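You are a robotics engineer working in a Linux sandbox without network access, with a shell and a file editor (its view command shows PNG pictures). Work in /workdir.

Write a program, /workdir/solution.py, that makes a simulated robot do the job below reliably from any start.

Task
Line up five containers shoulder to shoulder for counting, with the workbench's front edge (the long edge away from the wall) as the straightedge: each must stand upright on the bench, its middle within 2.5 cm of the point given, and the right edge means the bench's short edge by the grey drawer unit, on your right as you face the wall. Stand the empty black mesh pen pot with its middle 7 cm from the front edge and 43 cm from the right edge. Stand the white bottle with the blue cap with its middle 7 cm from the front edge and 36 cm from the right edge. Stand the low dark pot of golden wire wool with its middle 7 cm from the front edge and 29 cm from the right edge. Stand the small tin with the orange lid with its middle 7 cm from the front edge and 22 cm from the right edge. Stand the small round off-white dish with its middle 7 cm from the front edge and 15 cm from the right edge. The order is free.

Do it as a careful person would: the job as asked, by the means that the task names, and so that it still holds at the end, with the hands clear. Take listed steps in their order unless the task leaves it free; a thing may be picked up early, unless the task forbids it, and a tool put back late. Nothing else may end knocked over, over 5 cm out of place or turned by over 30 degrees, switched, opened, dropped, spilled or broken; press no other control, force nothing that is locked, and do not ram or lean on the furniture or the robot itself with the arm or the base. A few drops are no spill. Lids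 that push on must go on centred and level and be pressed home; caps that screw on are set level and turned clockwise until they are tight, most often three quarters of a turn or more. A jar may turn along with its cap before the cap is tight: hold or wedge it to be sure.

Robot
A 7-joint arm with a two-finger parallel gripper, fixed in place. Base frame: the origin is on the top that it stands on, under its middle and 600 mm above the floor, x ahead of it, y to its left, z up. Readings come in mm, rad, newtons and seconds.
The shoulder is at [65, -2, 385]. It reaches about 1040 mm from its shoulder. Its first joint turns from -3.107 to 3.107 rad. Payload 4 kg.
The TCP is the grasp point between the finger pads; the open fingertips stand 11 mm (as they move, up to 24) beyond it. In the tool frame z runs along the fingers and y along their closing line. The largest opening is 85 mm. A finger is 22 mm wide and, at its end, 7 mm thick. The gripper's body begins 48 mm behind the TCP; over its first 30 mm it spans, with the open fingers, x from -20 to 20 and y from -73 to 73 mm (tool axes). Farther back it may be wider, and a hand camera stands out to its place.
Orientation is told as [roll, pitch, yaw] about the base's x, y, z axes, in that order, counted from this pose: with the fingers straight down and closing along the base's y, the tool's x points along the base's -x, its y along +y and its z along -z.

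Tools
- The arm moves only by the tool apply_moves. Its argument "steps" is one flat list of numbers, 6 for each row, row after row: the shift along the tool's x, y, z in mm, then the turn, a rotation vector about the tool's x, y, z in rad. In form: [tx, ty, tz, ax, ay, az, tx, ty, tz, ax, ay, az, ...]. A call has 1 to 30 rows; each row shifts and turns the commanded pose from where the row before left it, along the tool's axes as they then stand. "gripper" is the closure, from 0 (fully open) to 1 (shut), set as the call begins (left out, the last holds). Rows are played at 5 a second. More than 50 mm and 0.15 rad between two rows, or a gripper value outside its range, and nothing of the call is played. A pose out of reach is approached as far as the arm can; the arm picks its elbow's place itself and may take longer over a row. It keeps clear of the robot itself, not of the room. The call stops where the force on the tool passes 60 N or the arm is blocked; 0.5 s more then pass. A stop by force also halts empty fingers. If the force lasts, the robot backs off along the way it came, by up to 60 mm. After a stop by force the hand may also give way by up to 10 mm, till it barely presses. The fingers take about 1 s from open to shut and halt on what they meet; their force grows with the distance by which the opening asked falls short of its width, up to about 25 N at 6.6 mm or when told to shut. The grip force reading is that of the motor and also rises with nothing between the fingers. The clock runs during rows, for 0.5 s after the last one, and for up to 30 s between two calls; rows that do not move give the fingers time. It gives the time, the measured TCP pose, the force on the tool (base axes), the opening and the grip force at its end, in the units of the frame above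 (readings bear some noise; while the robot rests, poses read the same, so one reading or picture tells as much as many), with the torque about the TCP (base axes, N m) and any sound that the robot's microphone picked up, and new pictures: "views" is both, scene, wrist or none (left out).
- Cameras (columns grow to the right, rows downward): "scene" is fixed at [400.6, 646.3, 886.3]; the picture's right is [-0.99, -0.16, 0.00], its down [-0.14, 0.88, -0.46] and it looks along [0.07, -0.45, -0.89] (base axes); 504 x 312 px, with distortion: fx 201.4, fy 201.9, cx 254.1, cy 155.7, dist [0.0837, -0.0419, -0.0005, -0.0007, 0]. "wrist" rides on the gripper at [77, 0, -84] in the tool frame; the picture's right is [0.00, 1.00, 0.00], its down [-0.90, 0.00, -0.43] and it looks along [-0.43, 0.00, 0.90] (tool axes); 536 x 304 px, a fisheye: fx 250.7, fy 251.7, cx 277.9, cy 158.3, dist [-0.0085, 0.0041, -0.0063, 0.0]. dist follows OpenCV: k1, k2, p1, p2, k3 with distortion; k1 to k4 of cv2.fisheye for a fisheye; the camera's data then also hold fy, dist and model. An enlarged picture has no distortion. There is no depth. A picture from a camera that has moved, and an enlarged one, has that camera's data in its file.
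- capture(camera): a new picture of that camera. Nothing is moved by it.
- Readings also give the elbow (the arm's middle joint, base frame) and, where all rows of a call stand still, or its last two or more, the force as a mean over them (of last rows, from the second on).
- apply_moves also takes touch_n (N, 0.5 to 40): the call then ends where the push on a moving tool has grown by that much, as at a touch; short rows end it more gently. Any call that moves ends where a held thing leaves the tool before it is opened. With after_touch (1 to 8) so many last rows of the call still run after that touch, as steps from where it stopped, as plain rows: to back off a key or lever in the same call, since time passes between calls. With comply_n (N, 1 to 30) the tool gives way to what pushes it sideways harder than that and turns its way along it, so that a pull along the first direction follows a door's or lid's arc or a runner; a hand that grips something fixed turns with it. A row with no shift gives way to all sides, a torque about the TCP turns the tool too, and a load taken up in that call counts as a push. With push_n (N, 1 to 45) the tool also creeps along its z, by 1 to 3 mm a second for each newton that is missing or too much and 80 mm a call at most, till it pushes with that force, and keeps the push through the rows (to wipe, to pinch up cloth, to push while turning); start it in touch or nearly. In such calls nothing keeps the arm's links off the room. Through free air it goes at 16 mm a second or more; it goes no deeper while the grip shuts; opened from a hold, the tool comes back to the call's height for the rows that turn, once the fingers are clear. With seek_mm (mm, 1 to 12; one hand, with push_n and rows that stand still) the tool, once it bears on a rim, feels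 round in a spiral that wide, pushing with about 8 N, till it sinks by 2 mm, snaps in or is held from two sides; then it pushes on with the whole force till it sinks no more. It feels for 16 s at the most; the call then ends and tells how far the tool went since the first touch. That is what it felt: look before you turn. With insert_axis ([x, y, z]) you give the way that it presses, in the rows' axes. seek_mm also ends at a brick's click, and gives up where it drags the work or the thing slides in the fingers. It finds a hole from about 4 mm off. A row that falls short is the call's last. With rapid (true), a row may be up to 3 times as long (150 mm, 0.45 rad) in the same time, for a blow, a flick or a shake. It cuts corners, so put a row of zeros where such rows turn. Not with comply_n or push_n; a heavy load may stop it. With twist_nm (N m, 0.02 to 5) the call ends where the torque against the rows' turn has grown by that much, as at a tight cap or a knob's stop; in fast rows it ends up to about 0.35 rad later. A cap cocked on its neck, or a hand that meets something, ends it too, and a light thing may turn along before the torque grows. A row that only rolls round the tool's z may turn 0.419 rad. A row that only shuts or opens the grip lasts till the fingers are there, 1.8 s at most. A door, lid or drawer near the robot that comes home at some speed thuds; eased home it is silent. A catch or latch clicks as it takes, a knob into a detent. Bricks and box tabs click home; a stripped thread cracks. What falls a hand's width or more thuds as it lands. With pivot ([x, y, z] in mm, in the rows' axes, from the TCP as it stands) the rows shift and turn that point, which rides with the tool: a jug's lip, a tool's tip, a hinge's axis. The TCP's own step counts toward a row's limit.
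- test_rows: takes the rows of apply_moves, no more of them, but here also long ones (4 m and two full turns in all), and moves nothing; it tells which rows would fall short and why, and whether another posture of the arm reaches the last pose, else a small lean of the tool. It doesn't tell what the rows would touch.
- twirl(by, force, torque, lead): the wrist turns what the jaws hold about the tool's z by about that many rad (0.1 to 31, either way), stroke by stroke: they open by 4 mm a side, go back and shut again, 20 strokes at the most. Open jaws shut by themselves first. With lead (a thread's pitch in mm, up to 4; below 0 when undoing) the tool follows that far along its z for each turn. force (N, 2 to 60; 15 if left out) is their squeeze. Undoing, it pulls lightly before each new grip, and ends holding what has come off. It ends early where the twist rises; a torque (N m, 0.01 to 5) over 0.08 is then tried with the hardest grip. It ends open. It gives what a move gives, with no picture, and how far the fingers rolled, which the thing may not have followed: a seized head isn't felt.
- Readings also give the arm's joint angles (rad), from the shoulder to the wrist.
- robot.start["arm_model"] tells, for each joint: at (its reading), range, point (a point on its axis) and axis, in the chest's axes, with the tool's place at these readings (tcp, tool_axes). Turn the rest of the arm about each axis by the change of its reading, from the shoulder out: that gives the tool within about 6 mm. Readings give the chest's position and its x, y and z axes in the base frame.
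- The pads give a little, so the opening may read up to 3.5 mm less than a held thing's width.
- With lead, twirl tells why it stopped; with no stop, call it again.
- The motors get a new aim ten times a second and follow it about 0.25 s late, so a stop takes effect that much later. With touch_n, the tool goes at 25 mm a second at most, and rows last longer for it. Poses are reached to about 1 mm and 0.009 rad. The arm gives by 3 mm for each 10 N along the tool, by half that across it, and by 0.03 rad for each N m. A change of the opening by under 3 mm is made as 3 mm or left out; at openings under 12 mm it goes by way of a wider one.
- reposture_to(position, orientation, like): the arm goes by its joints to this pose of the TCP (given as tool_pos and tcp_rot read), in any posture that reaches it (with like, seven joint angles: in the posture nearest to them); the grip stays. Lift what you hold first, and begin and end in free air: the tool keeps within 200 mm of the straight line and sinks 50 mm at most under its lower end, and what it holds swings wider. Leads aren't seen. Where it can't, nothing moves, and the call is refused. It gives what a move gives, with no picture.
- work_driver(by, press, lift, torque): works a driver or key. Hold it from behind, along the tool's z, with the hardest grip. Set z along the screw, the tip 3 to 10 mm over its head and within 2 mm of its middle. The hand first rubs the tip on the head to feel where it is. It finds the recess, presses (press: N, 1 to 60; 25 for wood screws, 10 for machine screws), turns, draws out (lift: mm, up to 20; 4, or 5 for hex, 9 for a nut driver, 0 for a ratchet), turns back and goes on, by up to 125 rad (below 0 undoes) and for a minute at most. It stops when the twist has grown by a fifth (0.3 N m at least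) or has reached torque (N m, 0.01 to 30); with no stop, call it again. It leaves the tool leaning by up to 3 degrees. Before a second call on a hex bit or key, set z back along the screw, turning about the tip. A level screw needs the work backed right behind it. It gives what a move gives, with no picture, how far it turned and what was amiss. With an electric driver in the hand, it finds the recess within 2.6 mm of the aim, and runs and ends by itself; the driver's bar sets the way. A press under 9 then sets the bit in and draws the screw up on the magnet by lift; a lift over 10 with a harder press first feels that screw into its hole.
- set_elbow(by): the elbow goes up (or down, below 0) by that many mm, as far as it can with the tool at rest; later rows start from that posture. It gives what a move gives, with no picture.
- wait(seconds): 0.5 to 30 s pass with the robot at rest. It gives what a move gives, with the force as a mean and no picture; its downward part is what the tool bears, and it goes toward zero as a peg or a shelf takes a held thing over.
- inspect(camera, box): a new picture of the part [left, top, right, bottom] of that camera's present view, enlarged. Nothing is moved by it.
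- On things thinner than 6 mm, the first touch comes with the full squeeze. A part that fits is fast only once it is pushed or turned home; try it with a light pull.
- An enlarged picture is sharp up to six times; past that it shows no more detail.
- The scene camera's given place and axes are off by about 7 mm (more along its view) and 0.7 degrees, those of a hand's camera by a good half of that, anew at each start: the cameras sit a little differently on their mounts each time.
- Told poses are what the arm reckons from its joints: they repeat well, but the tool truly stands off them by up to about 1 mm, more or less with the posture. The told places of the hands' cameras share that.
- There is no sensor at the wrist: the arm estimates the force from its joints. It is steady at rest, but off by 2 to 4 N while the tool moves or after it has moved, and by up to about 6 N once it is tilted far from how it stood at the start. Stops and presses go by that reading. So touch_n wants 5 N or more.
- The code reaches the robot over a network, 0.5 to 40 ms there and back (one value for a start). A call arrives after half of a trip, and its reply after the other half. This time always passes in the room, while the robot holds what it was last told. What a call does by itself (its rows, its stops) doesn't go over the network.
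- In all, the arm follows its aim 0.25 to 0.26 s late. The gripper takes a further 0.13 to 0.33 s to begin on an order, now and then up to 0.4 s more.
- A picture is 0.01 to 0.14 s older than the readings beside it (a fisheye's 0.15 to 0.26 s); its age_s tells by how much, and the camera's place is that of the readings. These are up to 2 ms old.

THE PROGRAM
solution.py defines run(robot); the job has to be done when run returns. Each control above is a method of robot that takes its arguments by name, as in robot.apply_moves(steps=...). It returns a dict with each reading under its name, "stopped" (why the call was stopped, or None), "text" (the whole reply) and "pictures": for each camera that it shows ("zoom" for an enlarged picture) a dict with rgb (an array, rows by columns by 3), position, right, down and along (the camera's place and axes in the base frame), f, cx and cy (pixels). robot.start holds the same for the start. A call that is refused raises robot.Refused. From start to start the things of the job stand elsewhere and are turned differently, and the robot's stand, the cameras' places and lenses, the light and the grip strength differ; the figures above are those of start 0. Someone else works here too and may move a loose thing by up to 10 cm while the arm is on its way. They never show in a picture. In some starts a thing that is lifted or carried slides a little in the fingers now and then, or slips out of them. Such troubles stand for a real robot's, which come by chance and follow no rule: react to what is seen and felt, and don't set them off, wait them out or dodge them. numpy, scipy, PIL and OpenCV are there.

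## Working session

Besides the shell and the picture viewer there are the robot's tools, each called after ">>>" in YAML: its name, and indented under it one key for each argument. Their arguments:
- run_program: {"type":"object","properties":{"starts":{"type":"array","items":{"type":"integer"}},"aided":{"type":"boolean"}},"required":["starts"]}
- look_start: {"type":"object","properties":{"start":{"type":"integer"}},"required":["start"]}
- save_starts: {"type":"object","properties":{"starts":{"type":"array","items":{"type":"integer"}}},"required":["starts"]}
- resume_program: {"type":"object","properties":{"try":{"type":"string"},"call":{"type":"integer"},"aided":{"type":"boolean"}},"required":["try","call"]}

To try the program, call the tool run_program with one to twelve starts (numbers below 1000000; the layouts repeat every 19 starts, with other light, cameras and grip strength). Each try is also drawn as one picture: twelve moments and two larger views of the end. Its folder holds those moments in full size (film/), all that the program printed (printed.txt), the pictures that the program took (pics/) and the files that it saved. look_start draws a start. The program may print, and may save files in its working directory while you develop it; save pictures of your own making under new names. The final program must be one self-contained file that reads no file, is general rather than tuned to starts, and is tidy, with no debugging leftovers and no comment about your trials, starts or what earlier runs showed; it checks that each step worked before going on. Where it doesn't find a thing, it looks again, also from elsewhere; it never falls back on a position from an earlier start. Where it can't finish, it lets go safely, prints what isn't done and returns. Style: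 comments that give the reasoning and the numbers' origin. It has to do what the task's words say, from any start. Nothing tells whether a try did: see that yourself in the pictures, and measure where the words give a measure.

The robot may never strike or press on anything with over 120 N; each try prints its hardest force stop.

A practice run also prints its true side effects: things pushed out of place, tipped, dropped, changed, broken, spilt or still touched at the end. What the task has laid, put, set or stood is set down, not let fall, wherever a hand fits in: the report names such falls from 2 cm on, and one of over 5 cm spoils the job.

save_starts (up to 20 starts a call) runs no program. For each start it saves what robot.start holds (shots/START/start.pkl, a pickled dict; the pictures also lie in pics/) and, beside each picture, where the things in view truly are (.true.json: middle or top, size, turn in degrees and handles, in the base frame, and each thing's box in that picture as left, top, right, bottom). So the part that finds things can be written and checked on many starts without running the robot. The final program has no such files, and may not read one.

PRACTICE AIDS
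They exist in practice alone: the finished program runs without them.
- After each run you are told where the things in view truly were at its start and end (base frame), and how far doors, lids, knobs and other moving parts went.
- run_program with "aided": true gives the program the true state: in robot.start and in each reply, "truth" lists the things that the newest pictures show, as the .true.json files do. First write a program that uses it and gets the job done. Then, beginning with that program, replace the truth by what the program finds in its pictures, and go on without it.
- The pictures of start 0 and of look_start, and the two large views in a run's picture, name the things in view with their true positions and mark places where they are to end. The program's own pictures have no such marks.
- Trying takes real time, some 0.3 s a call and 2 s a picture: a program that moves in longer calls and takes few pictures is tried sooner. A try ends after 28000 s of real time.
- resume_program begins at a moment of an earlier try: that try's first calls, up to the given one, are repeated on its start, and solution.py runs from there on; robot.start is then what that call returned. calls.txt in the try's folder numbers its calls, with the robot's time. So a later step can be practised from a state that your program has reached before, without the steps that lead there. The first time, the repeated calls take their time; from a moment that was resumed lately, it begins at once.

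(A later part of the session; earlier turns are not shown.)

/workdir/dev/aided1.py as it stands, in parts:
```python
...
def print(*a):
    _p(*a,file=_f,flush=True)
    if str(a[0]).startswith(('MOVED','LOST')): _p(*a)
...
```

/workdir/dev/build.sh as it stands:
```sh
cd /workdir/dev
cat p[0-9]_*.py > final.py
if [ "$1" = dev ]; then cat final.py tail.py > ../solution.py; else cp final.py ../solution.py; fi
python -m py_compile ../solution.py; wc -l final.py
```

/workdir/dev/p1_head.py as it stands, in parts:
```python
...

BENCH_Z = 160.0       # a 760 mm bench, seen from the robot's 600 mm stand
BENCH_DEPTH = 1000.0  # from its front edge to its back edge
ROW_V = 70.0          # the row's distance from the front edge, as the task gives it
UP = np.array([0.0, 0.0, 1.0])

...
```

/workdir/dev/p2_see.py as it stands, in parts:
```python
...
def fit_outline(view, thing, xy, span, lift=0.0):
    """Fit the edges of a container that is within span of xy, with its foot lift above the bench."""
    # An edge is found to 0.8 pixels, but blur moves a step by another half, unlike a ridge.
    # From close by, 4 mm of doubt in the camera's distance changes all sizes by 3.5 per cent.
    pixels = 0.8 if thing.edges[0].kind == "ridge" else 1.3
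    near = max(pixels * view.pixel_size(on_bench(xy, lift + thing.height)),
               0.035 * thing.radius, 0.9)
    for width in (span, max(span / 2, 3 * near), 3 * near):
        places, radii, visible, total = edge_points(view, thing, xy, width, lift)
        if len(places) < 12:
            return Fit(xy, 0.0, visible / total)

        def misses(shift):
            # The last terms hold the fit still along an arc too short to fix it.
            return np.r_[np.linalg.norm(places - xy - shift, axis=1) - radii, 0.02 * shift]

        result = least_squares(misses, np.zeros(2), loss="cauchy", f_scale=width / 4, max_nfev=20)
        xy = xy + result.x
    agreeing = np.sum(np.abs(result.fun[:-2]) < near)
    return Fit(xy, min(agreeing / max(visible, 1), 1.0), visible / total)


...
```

```bash
cd /workdir; cat dev/p8_job.py; cat dev/tail.py
```

```text
# ---------------------------------------------------------------------------- doing the job

SURE = 0.55        # the merit of a sighting: look-alikes stay under it, containers well over
REDO = 12.0        # a container that is off its point by more is moved again
ALLOWED = 21.0     # the task's 25 mm, less what the measurement can be off
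MOST_ROUNDS = 45   # five moves, with ample room for fresh looks and second goes
FAR = 520.0        # from farther off, the bench's grain can pass for the dish
# Places (u, v) that together show the reachable part of the bench, and the hand's lean for each.
SURVEY = (((150, 560), 0.25), ((420, 600), 0.6), ((680, 540), 0.8), ((680, 260), 0.8),
          ((430, 130), 0.5), ((170, 160), 0.35))
SURVEY_SIDES = (0, 1, -1, 0.5, -0.5)  # how far each survey in turn keeps off those places


def viewpoint(xy, lean, swing=0.0, height=230.0):
    """A pose from which the camera sees this place just over the fingertips."""
    heading = bearing(xy) + swing
    camera = tool_axes(heading, lean) @ [77, 0, -84]
    tcp = on_bench(xy, height) - camera * [1, 1, 0]
    # The camera looks 0.44 rad back from the fingers; the place is put 0.1 rad above its axis.
    tcp -= compass(heading) * (height + camera[2]) * np.tan(lean - 0.34)
    return within_reach([*tcp, heading, lean])


def steps(start, end, longest):
    """Poses that lead from start to end in even steps."""
    count = int(np.linalg.norm(end[:3] - start[:3]) / longest) + 1
    return np.linspace(start, end, count + 1)[1:]


def shifted(pose, xy):
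    return pose + [xy[0], xy[1], 0, 0, 0]


class Job:
    def __init__(self, robot):
        self.robot, self.arm = robot, Arm(robot)
        self.mount, self.cast = np.zeros(6), None
        self.bench = self.room = None
        self.places = {}   # where each container was last seen standing
        self.surveys = 0
        self.held = None   # the container on which the fingers have been closed

    # ------------------------------------------------------------------------ looking

    def look(self):
        picture = self.robot.capture(camera="wrist")["pictures"]["wrist"]
        return View(picture, self.arm.reading, self.mount, self.cast)

    def travel(self, pose):
        """Take the empty hand up, and over everything to a pose high above the bench."""
        here = self.arm.pose
        if here[2] < BENCH_Z + HOVER - 5:
            self.arm.move(at_height(here, HOVER), speed=60)
        if here[2] < BENCH_Z + OVERHEAD - 5:
            self.arm.move(within_reach(at_height(self.arm.pose, OVERHEAD)))
        if self.arm.reading["gripper_width"] < OPEN - 2:
            self.arm.set_opening(OPEN)
        try:
            self.arm.reposture(within_reach(at_height(pose, max(OVERHEAD, pose[2] - BENCH_Z))))
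        except self.robot.Refused:
            self.arm.go(within_reach(at_height(pose, OVERHEAD)))
        self.arm.go(pose)

    def find_bench(self):
        """Look down from high up, all round if need be, until the front right corner shows."""
        for heading in (0.2, 0.8, -0.4, 1.4, -1.0, 2.0, -1.6):
            self.travel(np.array([*(SHOULDER + 420 * compass(heading))[:2], BENCH_Z + 360,
                                  heading, 0.35]))
            view = self.look()
            self.bench = fit_bench([view], rough_bench([view]))
            if self.bench is not None:
                self.cast = view.cast
                return view
        raise Trouble("the bench's front right corner is not to be seen")

    def survey(self):
        """Look the bench over, each time from other places, and find everything afresh."""
        side = SURVEY_SIDES[self.surveys]
        self.surveys += 1
        views = [] if self.bench else [self.find_bench()]
        for i, (uv, lean) in enumerate(SURVEY):
            pose = viewpoint(self.bench.xy(np.add(uv, 50 * side)), lean, 0.4 * side)
            (self.arm.go if i else self.travel)(pose)
            views.append(self.look())
        if not self.mount.any():
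            self.mount = calibrate(views)
            for view in views:
                view.set_mount(self.mount)
            self.bench = fit_bench(views, self.bench) or self.bench
        corners = self.bench.xy([(0, 0), (950, 0), (0, 850), (950, 850)])
        self.places.clear()
        for thing in CONTAINERS:
            for merit, xy in search(views, thing, corners):
                if SURE / 2 < merit < SURE:
                    self.travel(viewpoint(xy, 0.7, height=200))
                    merit, xy = self.sighting(self.look(), thing, xy, 20)
                if merit >= SURE:
                    self.places[thing] = xy
                    break
        self.room = Room(self.bench, views, self.places)

    @staticmethod
    def sighting(view, thing, xy, span):
        return (search([view], thing, [xy - span, xy + span]) or [(0.0, xy)])[0]

    def refresh(self, view, target=None):
        """Update the standing containers' places from a view; gives those that it shows.

        Anything may have been moved by 100 mm since it was last seen. A far view overrules an
        earlier measurement only where they differ by more than that view can be off.
        """
        seen = set()
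        for thing, old in self.places.items():
            if thing is self.held:
                continue
            merit, xy = self.sighting(view, thing, old, 130)
            ray = on_bench(xy, thing.height) - view.origin
            error = 0.014 * (ray @ ray) / -ray[2]  # twice the mount's doubt in angle
            shift = np.linalg.norm(xy - old)
            # Just where it is expected, a half-hidden container is believed as well.
            if merit >= (SURE / 2 if shift < error + 4 else SURE) and ray @ ray < FAR ** 2:
                seen.add(thing)
                if thing is target or shift > error:
                    self.places[thing] = xy
        return seen

    def any_moved(self, planned):
        """Whether a container stands elsewhere than a plan has it, by more than plans allow for."""
        return any(np.linalg.norm(self.places[thing] - xy) > 6
                   for thing, xy in planned.items() if thing is not self.held)

    def find_again(self, thing):
        """Look for a container from two sides; if it doesn't show, it counts as lost."""
        for lean, swing in ((0.6, 0.0), (0.5, 0.5)):
            self.travel(viewpoint(self.places[thing], lean, swing, height=200))
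            if thing in self.refresh(self.look(), thing):
                return
        del self.places[thing]

    def measure_close(self, thing):
        """Measure a container that should be below or between the fingers."""
        view = self.look()
        seen = thing in self.refresh(view, thing)
        # From very near, the pen pot is known by its outline alone, which then has to be clear.
        fit = fit_outline(view, thing, self.places[thing], 6.0)
        if fit.support < (0.4 if seen else 0.62):
            raise Trouble("it is no longer where it stood")
        self.places[thing] = fit.xy

    def has_sunk(self, view, grip_height):
        """Whether the held container looks as if it had slid down to the very fingertips."""
        lift = view.tcp[2] - BENCH_Z - grip_height
        supports = [fit_outline(view, self.held, view.tcp[:2], 3.0, lift - slide).support
                    for slide in (0, 6, 12, 18, 24)]
        return max(supports[2:]) > max(*supports[:2], 0.55) + 0.05

    # ------------------------------------------------------------------------ moving one

    def gripping(self):
        """Whether the opening fits the container; the pads' give takes up to 3.5 mm off."""
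        return abs(self.arm.reading["gripper_width"] - 2 * self.held.radius) < 5

    def take(self, plan):
        """Close the fingers on the container; False if things no longer stand as planned."""
        thing, stance, arm = plan.thing, plan.take, self.arm
        planned = dict(self.places)
        self.travel(within_reach(at_height(stance.hover, OVERHEAD)))
        arm.go(stance.hover, speed=120)
        if stance.opening < OPEN:
            arm.set_opening(stance.opening)
        # The hand comes in short, guarded steps. The look after each lets the fingers centre,
        # and stops them if anything has been moved.
        for pose in [stance.hover, *steps(stance.hover, stance.entry, 50),
                     *steps(stance.entry, stance.grip, 25)]:
            arm.go(shifted(pose, self.places[thing] - planned[thing]), speed=25, touch=8)
            self.measure_close(thing)
            if self.any_moved(planned):
                return False
        if np.linalg.norm(arm.pose[:2] - self.places[thing]) > 4:
            raise Trouble("it is not between the fingers")
        self.held = thing
        arm.set_opening(0)
        if not self.gripping():
            raise Trouble("the fingers did not close on it")
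        return True

    def follow_route(self, plan):
        """Carry the container along a route; False if another one is seen to move meanwhile."""
        arm, planned = self.arm, dict(self.places)
        arm.go(at_height(arm.pose, plan.route[0, 2] - BENCH_Z), speed=30)
        for start, end in zip(plan.route, plan.route[1:]):
            # The camera sees some 200 mm to either side, so it is asked every 120 mm.
            for pose in steps(start, end, 120):
                view = self.look()
                if not self.gripping() or self.has_sunk(view, plan.take.grip[2] - BENCH_Z):
                    raise Trouble("it is slipping out of the fingers")
                self.refresh(view)
                if self.any_moved(planned):
                    return False
                arm.go(pose, speed=70)
        return True

    def carry(self, plan):
        """Take the held container over its goal, or failing that back; gives the last plan."""
        thing, ends = plan.thing, (plan.put.grip[:2], plan.take.grip[:2])
        while not self.follow_route(plan):
            here = self.arm.pose
            held = replace(plan.take, grip=np.r_[here[:2], plan.take.grip[2], here[3],
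                                                 plan.take.grip[4]])
            plan = (plan_move(self.room, thing, ends[0], LIFTS, held)
                    or plan_move(self.room, thing, ends[1], LIFTS, held))
            if plan is None:
                raise Trouble("its way has been blocked")
        return plan

    def set_down(self, grip_height):
        """Lower the held container until the bench bears it.

        That is at the height where it was taken, or higher if it has slid in the fingers. The
        6 N lie just above the force reading's drift, so a higher touch has to be felt twice.
        The aim lies 12 mm deeper, since a touch counts only while the rows still move.
        """
        arm, touched = self.arm, np.inf
        if arm.pose[2] > BENCH_Z + grip_height + LIFTS[1] + 5:
            arm.go(at_height(arm.pose, grip_height + LIFTS[1]), speed=60)
        while self.gripping():
            arm.move(at_height(arm.pose, grip_height - 12), speed=9, touch=6)
            if not BENCH_Z + grip_height + 2 < arm.pose[2] < touched - 2:
                return
            touched = arm.pose[2]

    def put(self, plan):
        """Set the container down, let go, draw back and measure where it stands."""
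        thing, stance, arm = plan.thing, plan.put, self.arm
        self.set_down(stance.grip[2] - BENCH_Z)
        if not self.gripping():
            raise Trouble("it slipped out of the fingers")
        arm.set_opening(stance.opening)
        self.held, self.places[thing] = None, stance.grip[:2]
        arm.go(arm.pose + stance.back, speed=40)
        arm.go(at_height(arm.pose, HOVER), speed=100)
        if thing not in self.refresh(self.look(), thing):
            raise Trouble("it does not show where it was set down")

    def let_go(self, grip_height):
        """Set down what the fingers still hold, and open them just enough to rise."""
        self.places[self.held] = self.arm.pose[:2]
        self.arm.set_opening(0)  # if it has slipped out, the fingers now shut on nothing
        self.set_down(grip_height)
        self.arm.set_opening(min(self.arm.reading["gripper_width"] + 14, OPEN))
        self.held = None

    def move(self, plan):
        try:
            if self.take(plan):
                self.put(self.carry(plan))
        except (Trouble, self.robot.Refused) as trouble:
            print(f"The {plan.thing.name}: {trouble}. Looking again.")
            self.room.mishaps.append((plan.thing, plan.take.hold))
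            if self.held:
                self.let_go(plan.take.grip[2] - BENCH_Z)
            self.find_again(plan.thing)

    # ------------------------------------------------------------------------ the whole row

    def miss(self, thing):
        """How far a container stands from its point."""
        if thing not in self.places:
            return np.inf
        return np.linalg.norm(self.bench.uv(self.places[thing]) - (thing.row_u, ROW_V))

    def goal(self, thing):
        """Its point, or up to 6 mm beside it where a neighbour stands closer than it should."""
        offsets = np.mgrid[-6:7, -2:3].reshape(2, -1).T
        places = self.bench.xy(offsets + (thing.row_u, ROW_V))
        cramped = np.maximum(6 - self.room.room_for(thing, places), 0)
        return places[np.argmin(np.linalg.norm(offsets, axis=1) + 2 * cramped)]

    def next_plan(self, pending):
        """The first pending container that can be carried low, else a move that makes room."""
        for thing in pending:
            plan = plan_move(self.room, thing, self.goal(thing), LIFTS[:2])
            if plan:
                return plan
        for thing in pending:
            plan = self.make_room(thing)
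            if plan:
                return plan
        for thing in pending:
            plan = plan_move(self.room, thing, self.goal(thing), LIFTS[2:])
            if plan:
                return plan
        return None

    def make_room(self, thing):
        """A plan that parks this or a nearby container, such that this one can then be moved."""
        spots = self.bench.xy(np.mgrid[100:800:30, ROW_V + 110:600:30].reshape(2, -1).T)
        ends = np.array([self.places[thing], self.bench.xy((thing.row_u, ROW_V))])
        for other, xy in list(self.places.items()):
            if np.linalg.norm(ends - xy, axis=1).min() > 150:
                continue
            # Any lean reaches 550 to 750 mm from the shoulder, and the open hand needs 35 mm.
            away = np.linalg.norm(spots[:, None] - [xy, SHOULDER[:2]], axis=-1)
            costs = (away[:, 0] + 3 * np.maximum(np.abs(away[:, 1] - 650) - 100, 0)
                     + 10 * np.maximum(35 - self.room.room_for(other, spots), 0)
                     + 1e4 * (np.linalg.norm(spots[:, None] - ends, axis=-1).min(axis=1) < 120))
            spot = spots[np.argmin(costs)]
            self.places[other] = spot
            helps = plan_move(self.room, thing, self.goal(thing), LIFTS[:2])
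            self.places[other] = xy
            plan = helps and plan_move(self.room, other, spot, LIFTS[:2])
            if plan:
                return plan
        return None

    def check_row(self):
        """Measure the whole row in a view across it, and singly what that doesn't show."""
        middle = self.bench.xy((np.mean([thing.row_u for thing in CONTAINERS]), ROW_V))
        swing = np.clip(wrap(self.bench.heading + np.pi / 2 - bearing(middle)), -0.7, 0.7)
        self.travel(viewpoint(middle, 0.45, swing))
        seen = self.refresh(self.look())
        for thing in [thing for thing in self.places if thing not in seen]:
            self.find_again(thing)

    def step(self):
        """Do the next useful thing; False once there is none."""
        may_survey = self.surveys < len(SURVEY_SIDES)
        # A container that isn't accounted for could be in the way of any move.
        if may_survey and (self.room is None or len(self.places) < len(CONTAINERS)):
            self.survey()
            return True
        if self.room is None:
            return False
        plan = self.next_plan([thing for thing in CONTAINERS if REDO < self.miss(thing) < np.inf])
        if plan:
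            self.move(plan)
            return True
        believed = dict(self.places)
        self.check_row()
        if len(self.places) < len(believed) or self.any_moved(believed):
            return True
        # What seems to block a move may only be a shadow that other views clear up.
        if may_survey and max(map(self.miss, CONTAINERS)) > ALLOWED:
            self.survey()
            return True
        return False


def run(robot):
    job = Job(robot)
    for _ in range(MOST_ROUNDS):
        try:
            if not job.step():
                break
        except (Trouble, robot.Refused) as trouble:
            print(f"Held up: {trouble}.")
    if job.arm.pose[2] < BENCH_Z + HOVER - 5:
        job.arm.move(at_height(job.arm.pose, HOVER), speed=60)
    for thing in CONTAINERS:
        miss = job.miss(thing)
        if miss < ALLOWED:
            print(f"The {thing.name} stands {miss:.0f} mm from its point.")
        elif miss < np.inf:
            print(f"Not done: the {thing.name} stands {miss:.0f} mm from its point.")
        else:
            print(f"Not done: the {thing.name} was not found standing upright.")


# ======== dev logging ========
import pickle as _pk, time as _tm, traceback as _tb, collections as _co
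_f=open('dbg.txt','w');_log=[];_J=[None];_T={}
_N={'pen pot':'pen pot','bottle':'alcohol bottle','wool pot':'tip cleaner pot','tin':'sealed tin of flux','dish':'alcohol dish'}
np.set_printoptions(precision=1,suppress=True,linewidth=200)
def _d(*a): print(*a,file=_f,flush=True)
def _tr(name):
    t=_T.get(_N[name]);return None if t is None else np.array([*t['centre'][:2],t['foot_top_z'][0]],float)
def _tilt(name):
    t=_T.get(_N[name]);return None if t is None else t['tilt']
_dup={'hub chip','magnetic post','quartz crystal','usb-a socket','usb-c socket','circuit board','can capacitor'}
class _Proxy:
    def __init__(s,r): s._r=r;s.start=r.start;s.Refused=r.Refused;s.n=0;s.last=None
    def __getattr__(s,k):
        f=getattr(s._r,k)
        def g(**kw):
            try: r=f(**kw)
            except s.Refused as e: _d('   REFUSED',k,str(e)[:150]);raise
            s.n+=1;tr=r.get('truth') or []
            _dup.update(n for n,c in _co.Counter(t['name'] for t in tr).items() if c>1)
            h=_J[0].held
            for t in tr:
                o=_T.get(t['name']);mine=t['name'] in _N.values()
                if o and t['name'] not in _dup and 'lid' not in t['name'] and 'wool' not in t['name'] and (4 if mine else 8)<np.linalg.norm(np.subtract(o['centre'],t['centre']))<(1e4 if mine else 130) and not (h and _N[h.name]==t['name']) and not (s.last and _N[s.last.name]==t['name']):
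                    _d('   MOVED#',s.n,t['name'],o['centre'],t['centre'],t.get('tilt'),'tcp',_J[0].arm.pose[:3])
                _T[t['name']]=t
            if h: s.last=h
            elif tr: s.last=None
            if k!='capture' and r.get('stopped') and 'as was asked' not in r['stopped']: _d('   STOP#',s.n,r['time_s'],r['stopped'][:110],r['force'],'z',round(r['tool_pos'][2]-160,1),'w',r['gripper_width'])
            if k!='capture' and r.get('sound'): _d('   SOUND',r['sound'])
            return r
        return g
def _wrap(cls,name,after):
    f=getattr(cls,name)
    def g(self,*a,**k):
        try: r=f(self,*a,**k)
        except Trouble as e: _d('  !',name,str(e)[:90],'#',_J[0].robot.n);raise
        after(self,r,*a,**k);return r
    setattr(cls,name,g)
_base=[None]
def _rel(j):
    x=_tr(j.held.name);p=j.arm.pose
    return None if x is None else (x-p[:3])@(tool_axes(p[3],0.)*[1,1,-1])
def _look(j,v):
    import sys
    _log.append(dict(tag=sys._getframe(2).f_code.co_name,name=None,pic=v.picture,truth=list(_T.values()),pose=(v.tcp,v.tool),width=v.opening,mount=j.mount,n=j.robot.n))
    if j.held and _T:
        r=_rel(j)
        if _base[0] is None: _base[0]=r
        if np.linalg.norm(r-_base[0])>2.5 or _tilt(j.held.name)>2: _d('   held',len(_log)-1,r,'tilt',_tilt(j.held.name),'w',v.opening);_base[0]=r
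_wrap(Job,'look',_look)
def _er(j,t):
    x=_tr(t.name);return j.bench.uv(j.places[t]) if x is None else j.places[t]-x[:2]
_wrap(Job,'survey',lambda j,r:_d('survey',j.mount[:3],j.bench.corner,np.degrees(j.bench.heading).round(1),{t.name:tuple(_er(j,t).round().astype(int).tolist()) for t in j.places}))
def _pl(j,p):
    f=lambda s:f'sw {np.degrees(s.grip[3]-bearing(s.grip[:2])):.0f} bk {np.hypot(*s.back[:2]):.0f}/{s.back[2]:.0f} op {s.opening:.0f} m {s.merit:.0f}'
    _d(f'PLAN #{j.robot.n} p{len(_log)} {p.thing.name} lean {np.degrees(p.take.grip[4]):.0f} h {p.take.grip[2]-160:.0f} | {f(p.take)} | {f(p.put)} | lift {p.route[0,2]-p.take.grip[2]:.0f} {j.bench.uv(p.route[:,:2]).round().astype(int).tolist()}')
def _plan(j,p,pend):
    if p: _pl(j,p)
    elif pend: _d('NOPLAN',[t.name for t in pend])
_wrap(Job,'next_plan',_plan)
_fo=fit_outline;_last=[None];_cl=[]
def fit_outline(*a,**k):
    _last[0]=_fo(*a,**k);return _last[0]
_wrap(Job,'measure_close',lambda j,r,t:_cl.append((round(float(np.linalg.norm(_er(j,t))),1) if _T else 0,round(float(_last[0].support),2))))
def _take(j,r,p):
    _base[0]=None;_d('  take',r,j.arm.reading['gripper_width'],_cl);_cl.clear()
_wrap(Job,'take',_take)
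_wrap(Job,'follow_route',lambda j,r,p:r or _d('  REPLAN',{t.name:_er(j,t) for t in j.places if t is not j.held}))
_wrap(Job,'set_down',lambda j,r,h:_d('  down',round(j.arm.pose[2]-160-h,1),bool(j.arm.reading['stopped']),np.array(j.arm.reading['joint angles'])))
_wrap(Job,'put',lambda j,r,p:_d('  put miss',round(j.miss(p.thing),1),_er(j,p.thing)))
_wrap(Job,'find_again',lambda j,r,t:_d('  find_again',t.name,_er(j,t) if t in j.places else 'LOST',_tilt(t.name),'p',len(_log)-1))
_wrap(Job,'check_row',lambda j,r:_d('check_row',{t.name:round(float(j.miss(t)),1) for t in CONTAINERS}))
for _n in ('travel','let_go'): _wrap(Job,_n,lambda *a,**k:None)
_wrap(Job,'__init__',lambda j,r,rb:_J.__setitem__(0,j))
_run=run
def run(robot):
    try: _run(_Proxy(robot))
    except Exception: _d(_tb.format_exc());raise
    finally: _d('cpu',round(_tm.process_time()),'t',_J[0].arm.reading['time_s']);_pk.dump(_log,open('log.pkl','wb'))
```

```bash
cd /workdir; awk 'length>100{print FILENAME": "FNR": "length}' dev/p[0-9]_*.py
python - <<'E'
import ast,re,collections
src=open('dev/final.py').read()
t=ast.parse(src)
names=collections.Counter(re.findall(r'[A-Za-z_]\w*',src))
for n in ast.walk(t):
    if isinstance(n,(ast.FunctionDef,ast.ClassDef)) and names[n.name]<2: print('unused def',n.name)
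    if isinstance(n,ast.Name) and isinstance(n.ctx,ast.Store) and names[n.id]<2: print('unused',n.id,n.lineno)
    if isinstance(n,(ast.Import,ast.ImportFrom)):
        for a in n.names:
            if names[(a.asname or a.name).split('.')[0]]<2: print('imp',a.name)
# unused locals
for f in ast.walk(t):
    if isinstance(f,ast.FunctionDef):
        st={n.id for n in ast.walk(f) if isinstance(n,ast.Name) and isinstance(n.ctx,ast.Store)}|{a.arg for a in f.args.args}
        ld={n.id for n in ast.walk(f) if isinstance(n,ast.Name) and isinstance(n.ctx,ast.Load)}
        if st-ld-{'_','self'}: print(f.name,st-ld)
E
cat dev/rep.py; ls runs | tail -5
```

```text
dev/p2_see.py: 190: 101
unused BENCH_DEPTH 24
# compact report: python dev/rep.py 010
import sys,glob,re,numpy as np
for d in sorted(glob.glob(f'/workdir/runs/{sys.argv[1]}_start*'),key=lambda d:int(d.split('start')[-1])):
    print('==',d.split('/')[-1],'layout',int(d.split('start')[-1])%19);last=None;sup=[]
    for l in open(d+'/dbg.txt'):
        l=l.rstrip()
        if l.startswith('PLAN'):
            last=l
            odd=('lift 18' not in l or any(int(m)<10 for m in re.findall(r' m (-?\d+)',l)) or re.search(r'op (?!85)',l))
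            if odd or len(sys.argv)>2: print(l[:170]);last=None
            continue
        if l.startswith('  take True'): sup+=[float(x) for x in re.findall(r', ([\d.]+)\)',l)];continue
        if l.startswith('  down') and 'True' in l and abs(float(l.split()[1]))<2: continue
        if l.startswith('  put miss') and float(l.split()[2])<4: continue
        if l.startswith('survey') and '#' not in l and not sup: continue
        if l.startswith('check_row'):
            v=[float(x) for x in re.findall(r': ([\d.]+|inf)',l)]
            if max(v)<5: continue
        if l.startswith('cpu'): print('  ',l,'min support',min(sup or [0]));continue
        if last: print(last[:150]);last=None
        print(l[:170])
011_start45
011_start49
011_start51
011_start56
011_start58
```

```bash
cd /workdir; python - <<'E'
import re
p='dev/p1_head.py';s=open(p).read()
s=s.replace('''BENCH_Z = 160.0       # a 760 mm bench, seen from the robot's 600 mm stand
BENCH_DEPTH = 1000.0  # from its front edge to its back edge
ROW_V = 70.0          # the row's distance from the front edge, as the task gives it
''','''BENCH_Z = 160.0  # a 760 mm bench, seen from the robot's 600 mm stand
ROW_V = 70.0     # the row's distance from the front edge, as the task gives it
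''');open(p,'w').write(s)
p='dev/p2_see.py';s=open(p).read()
s=s.replace('"""Fit the edges of a container that is within span of xy, with its foot lift above the bench."""','"""Fit the edges of a container within span of xy, whose foot is lift above the bench."""');open(p,'w').write(s)
E
sh dev/build.sh dev
```

```text
1262 final.py
```

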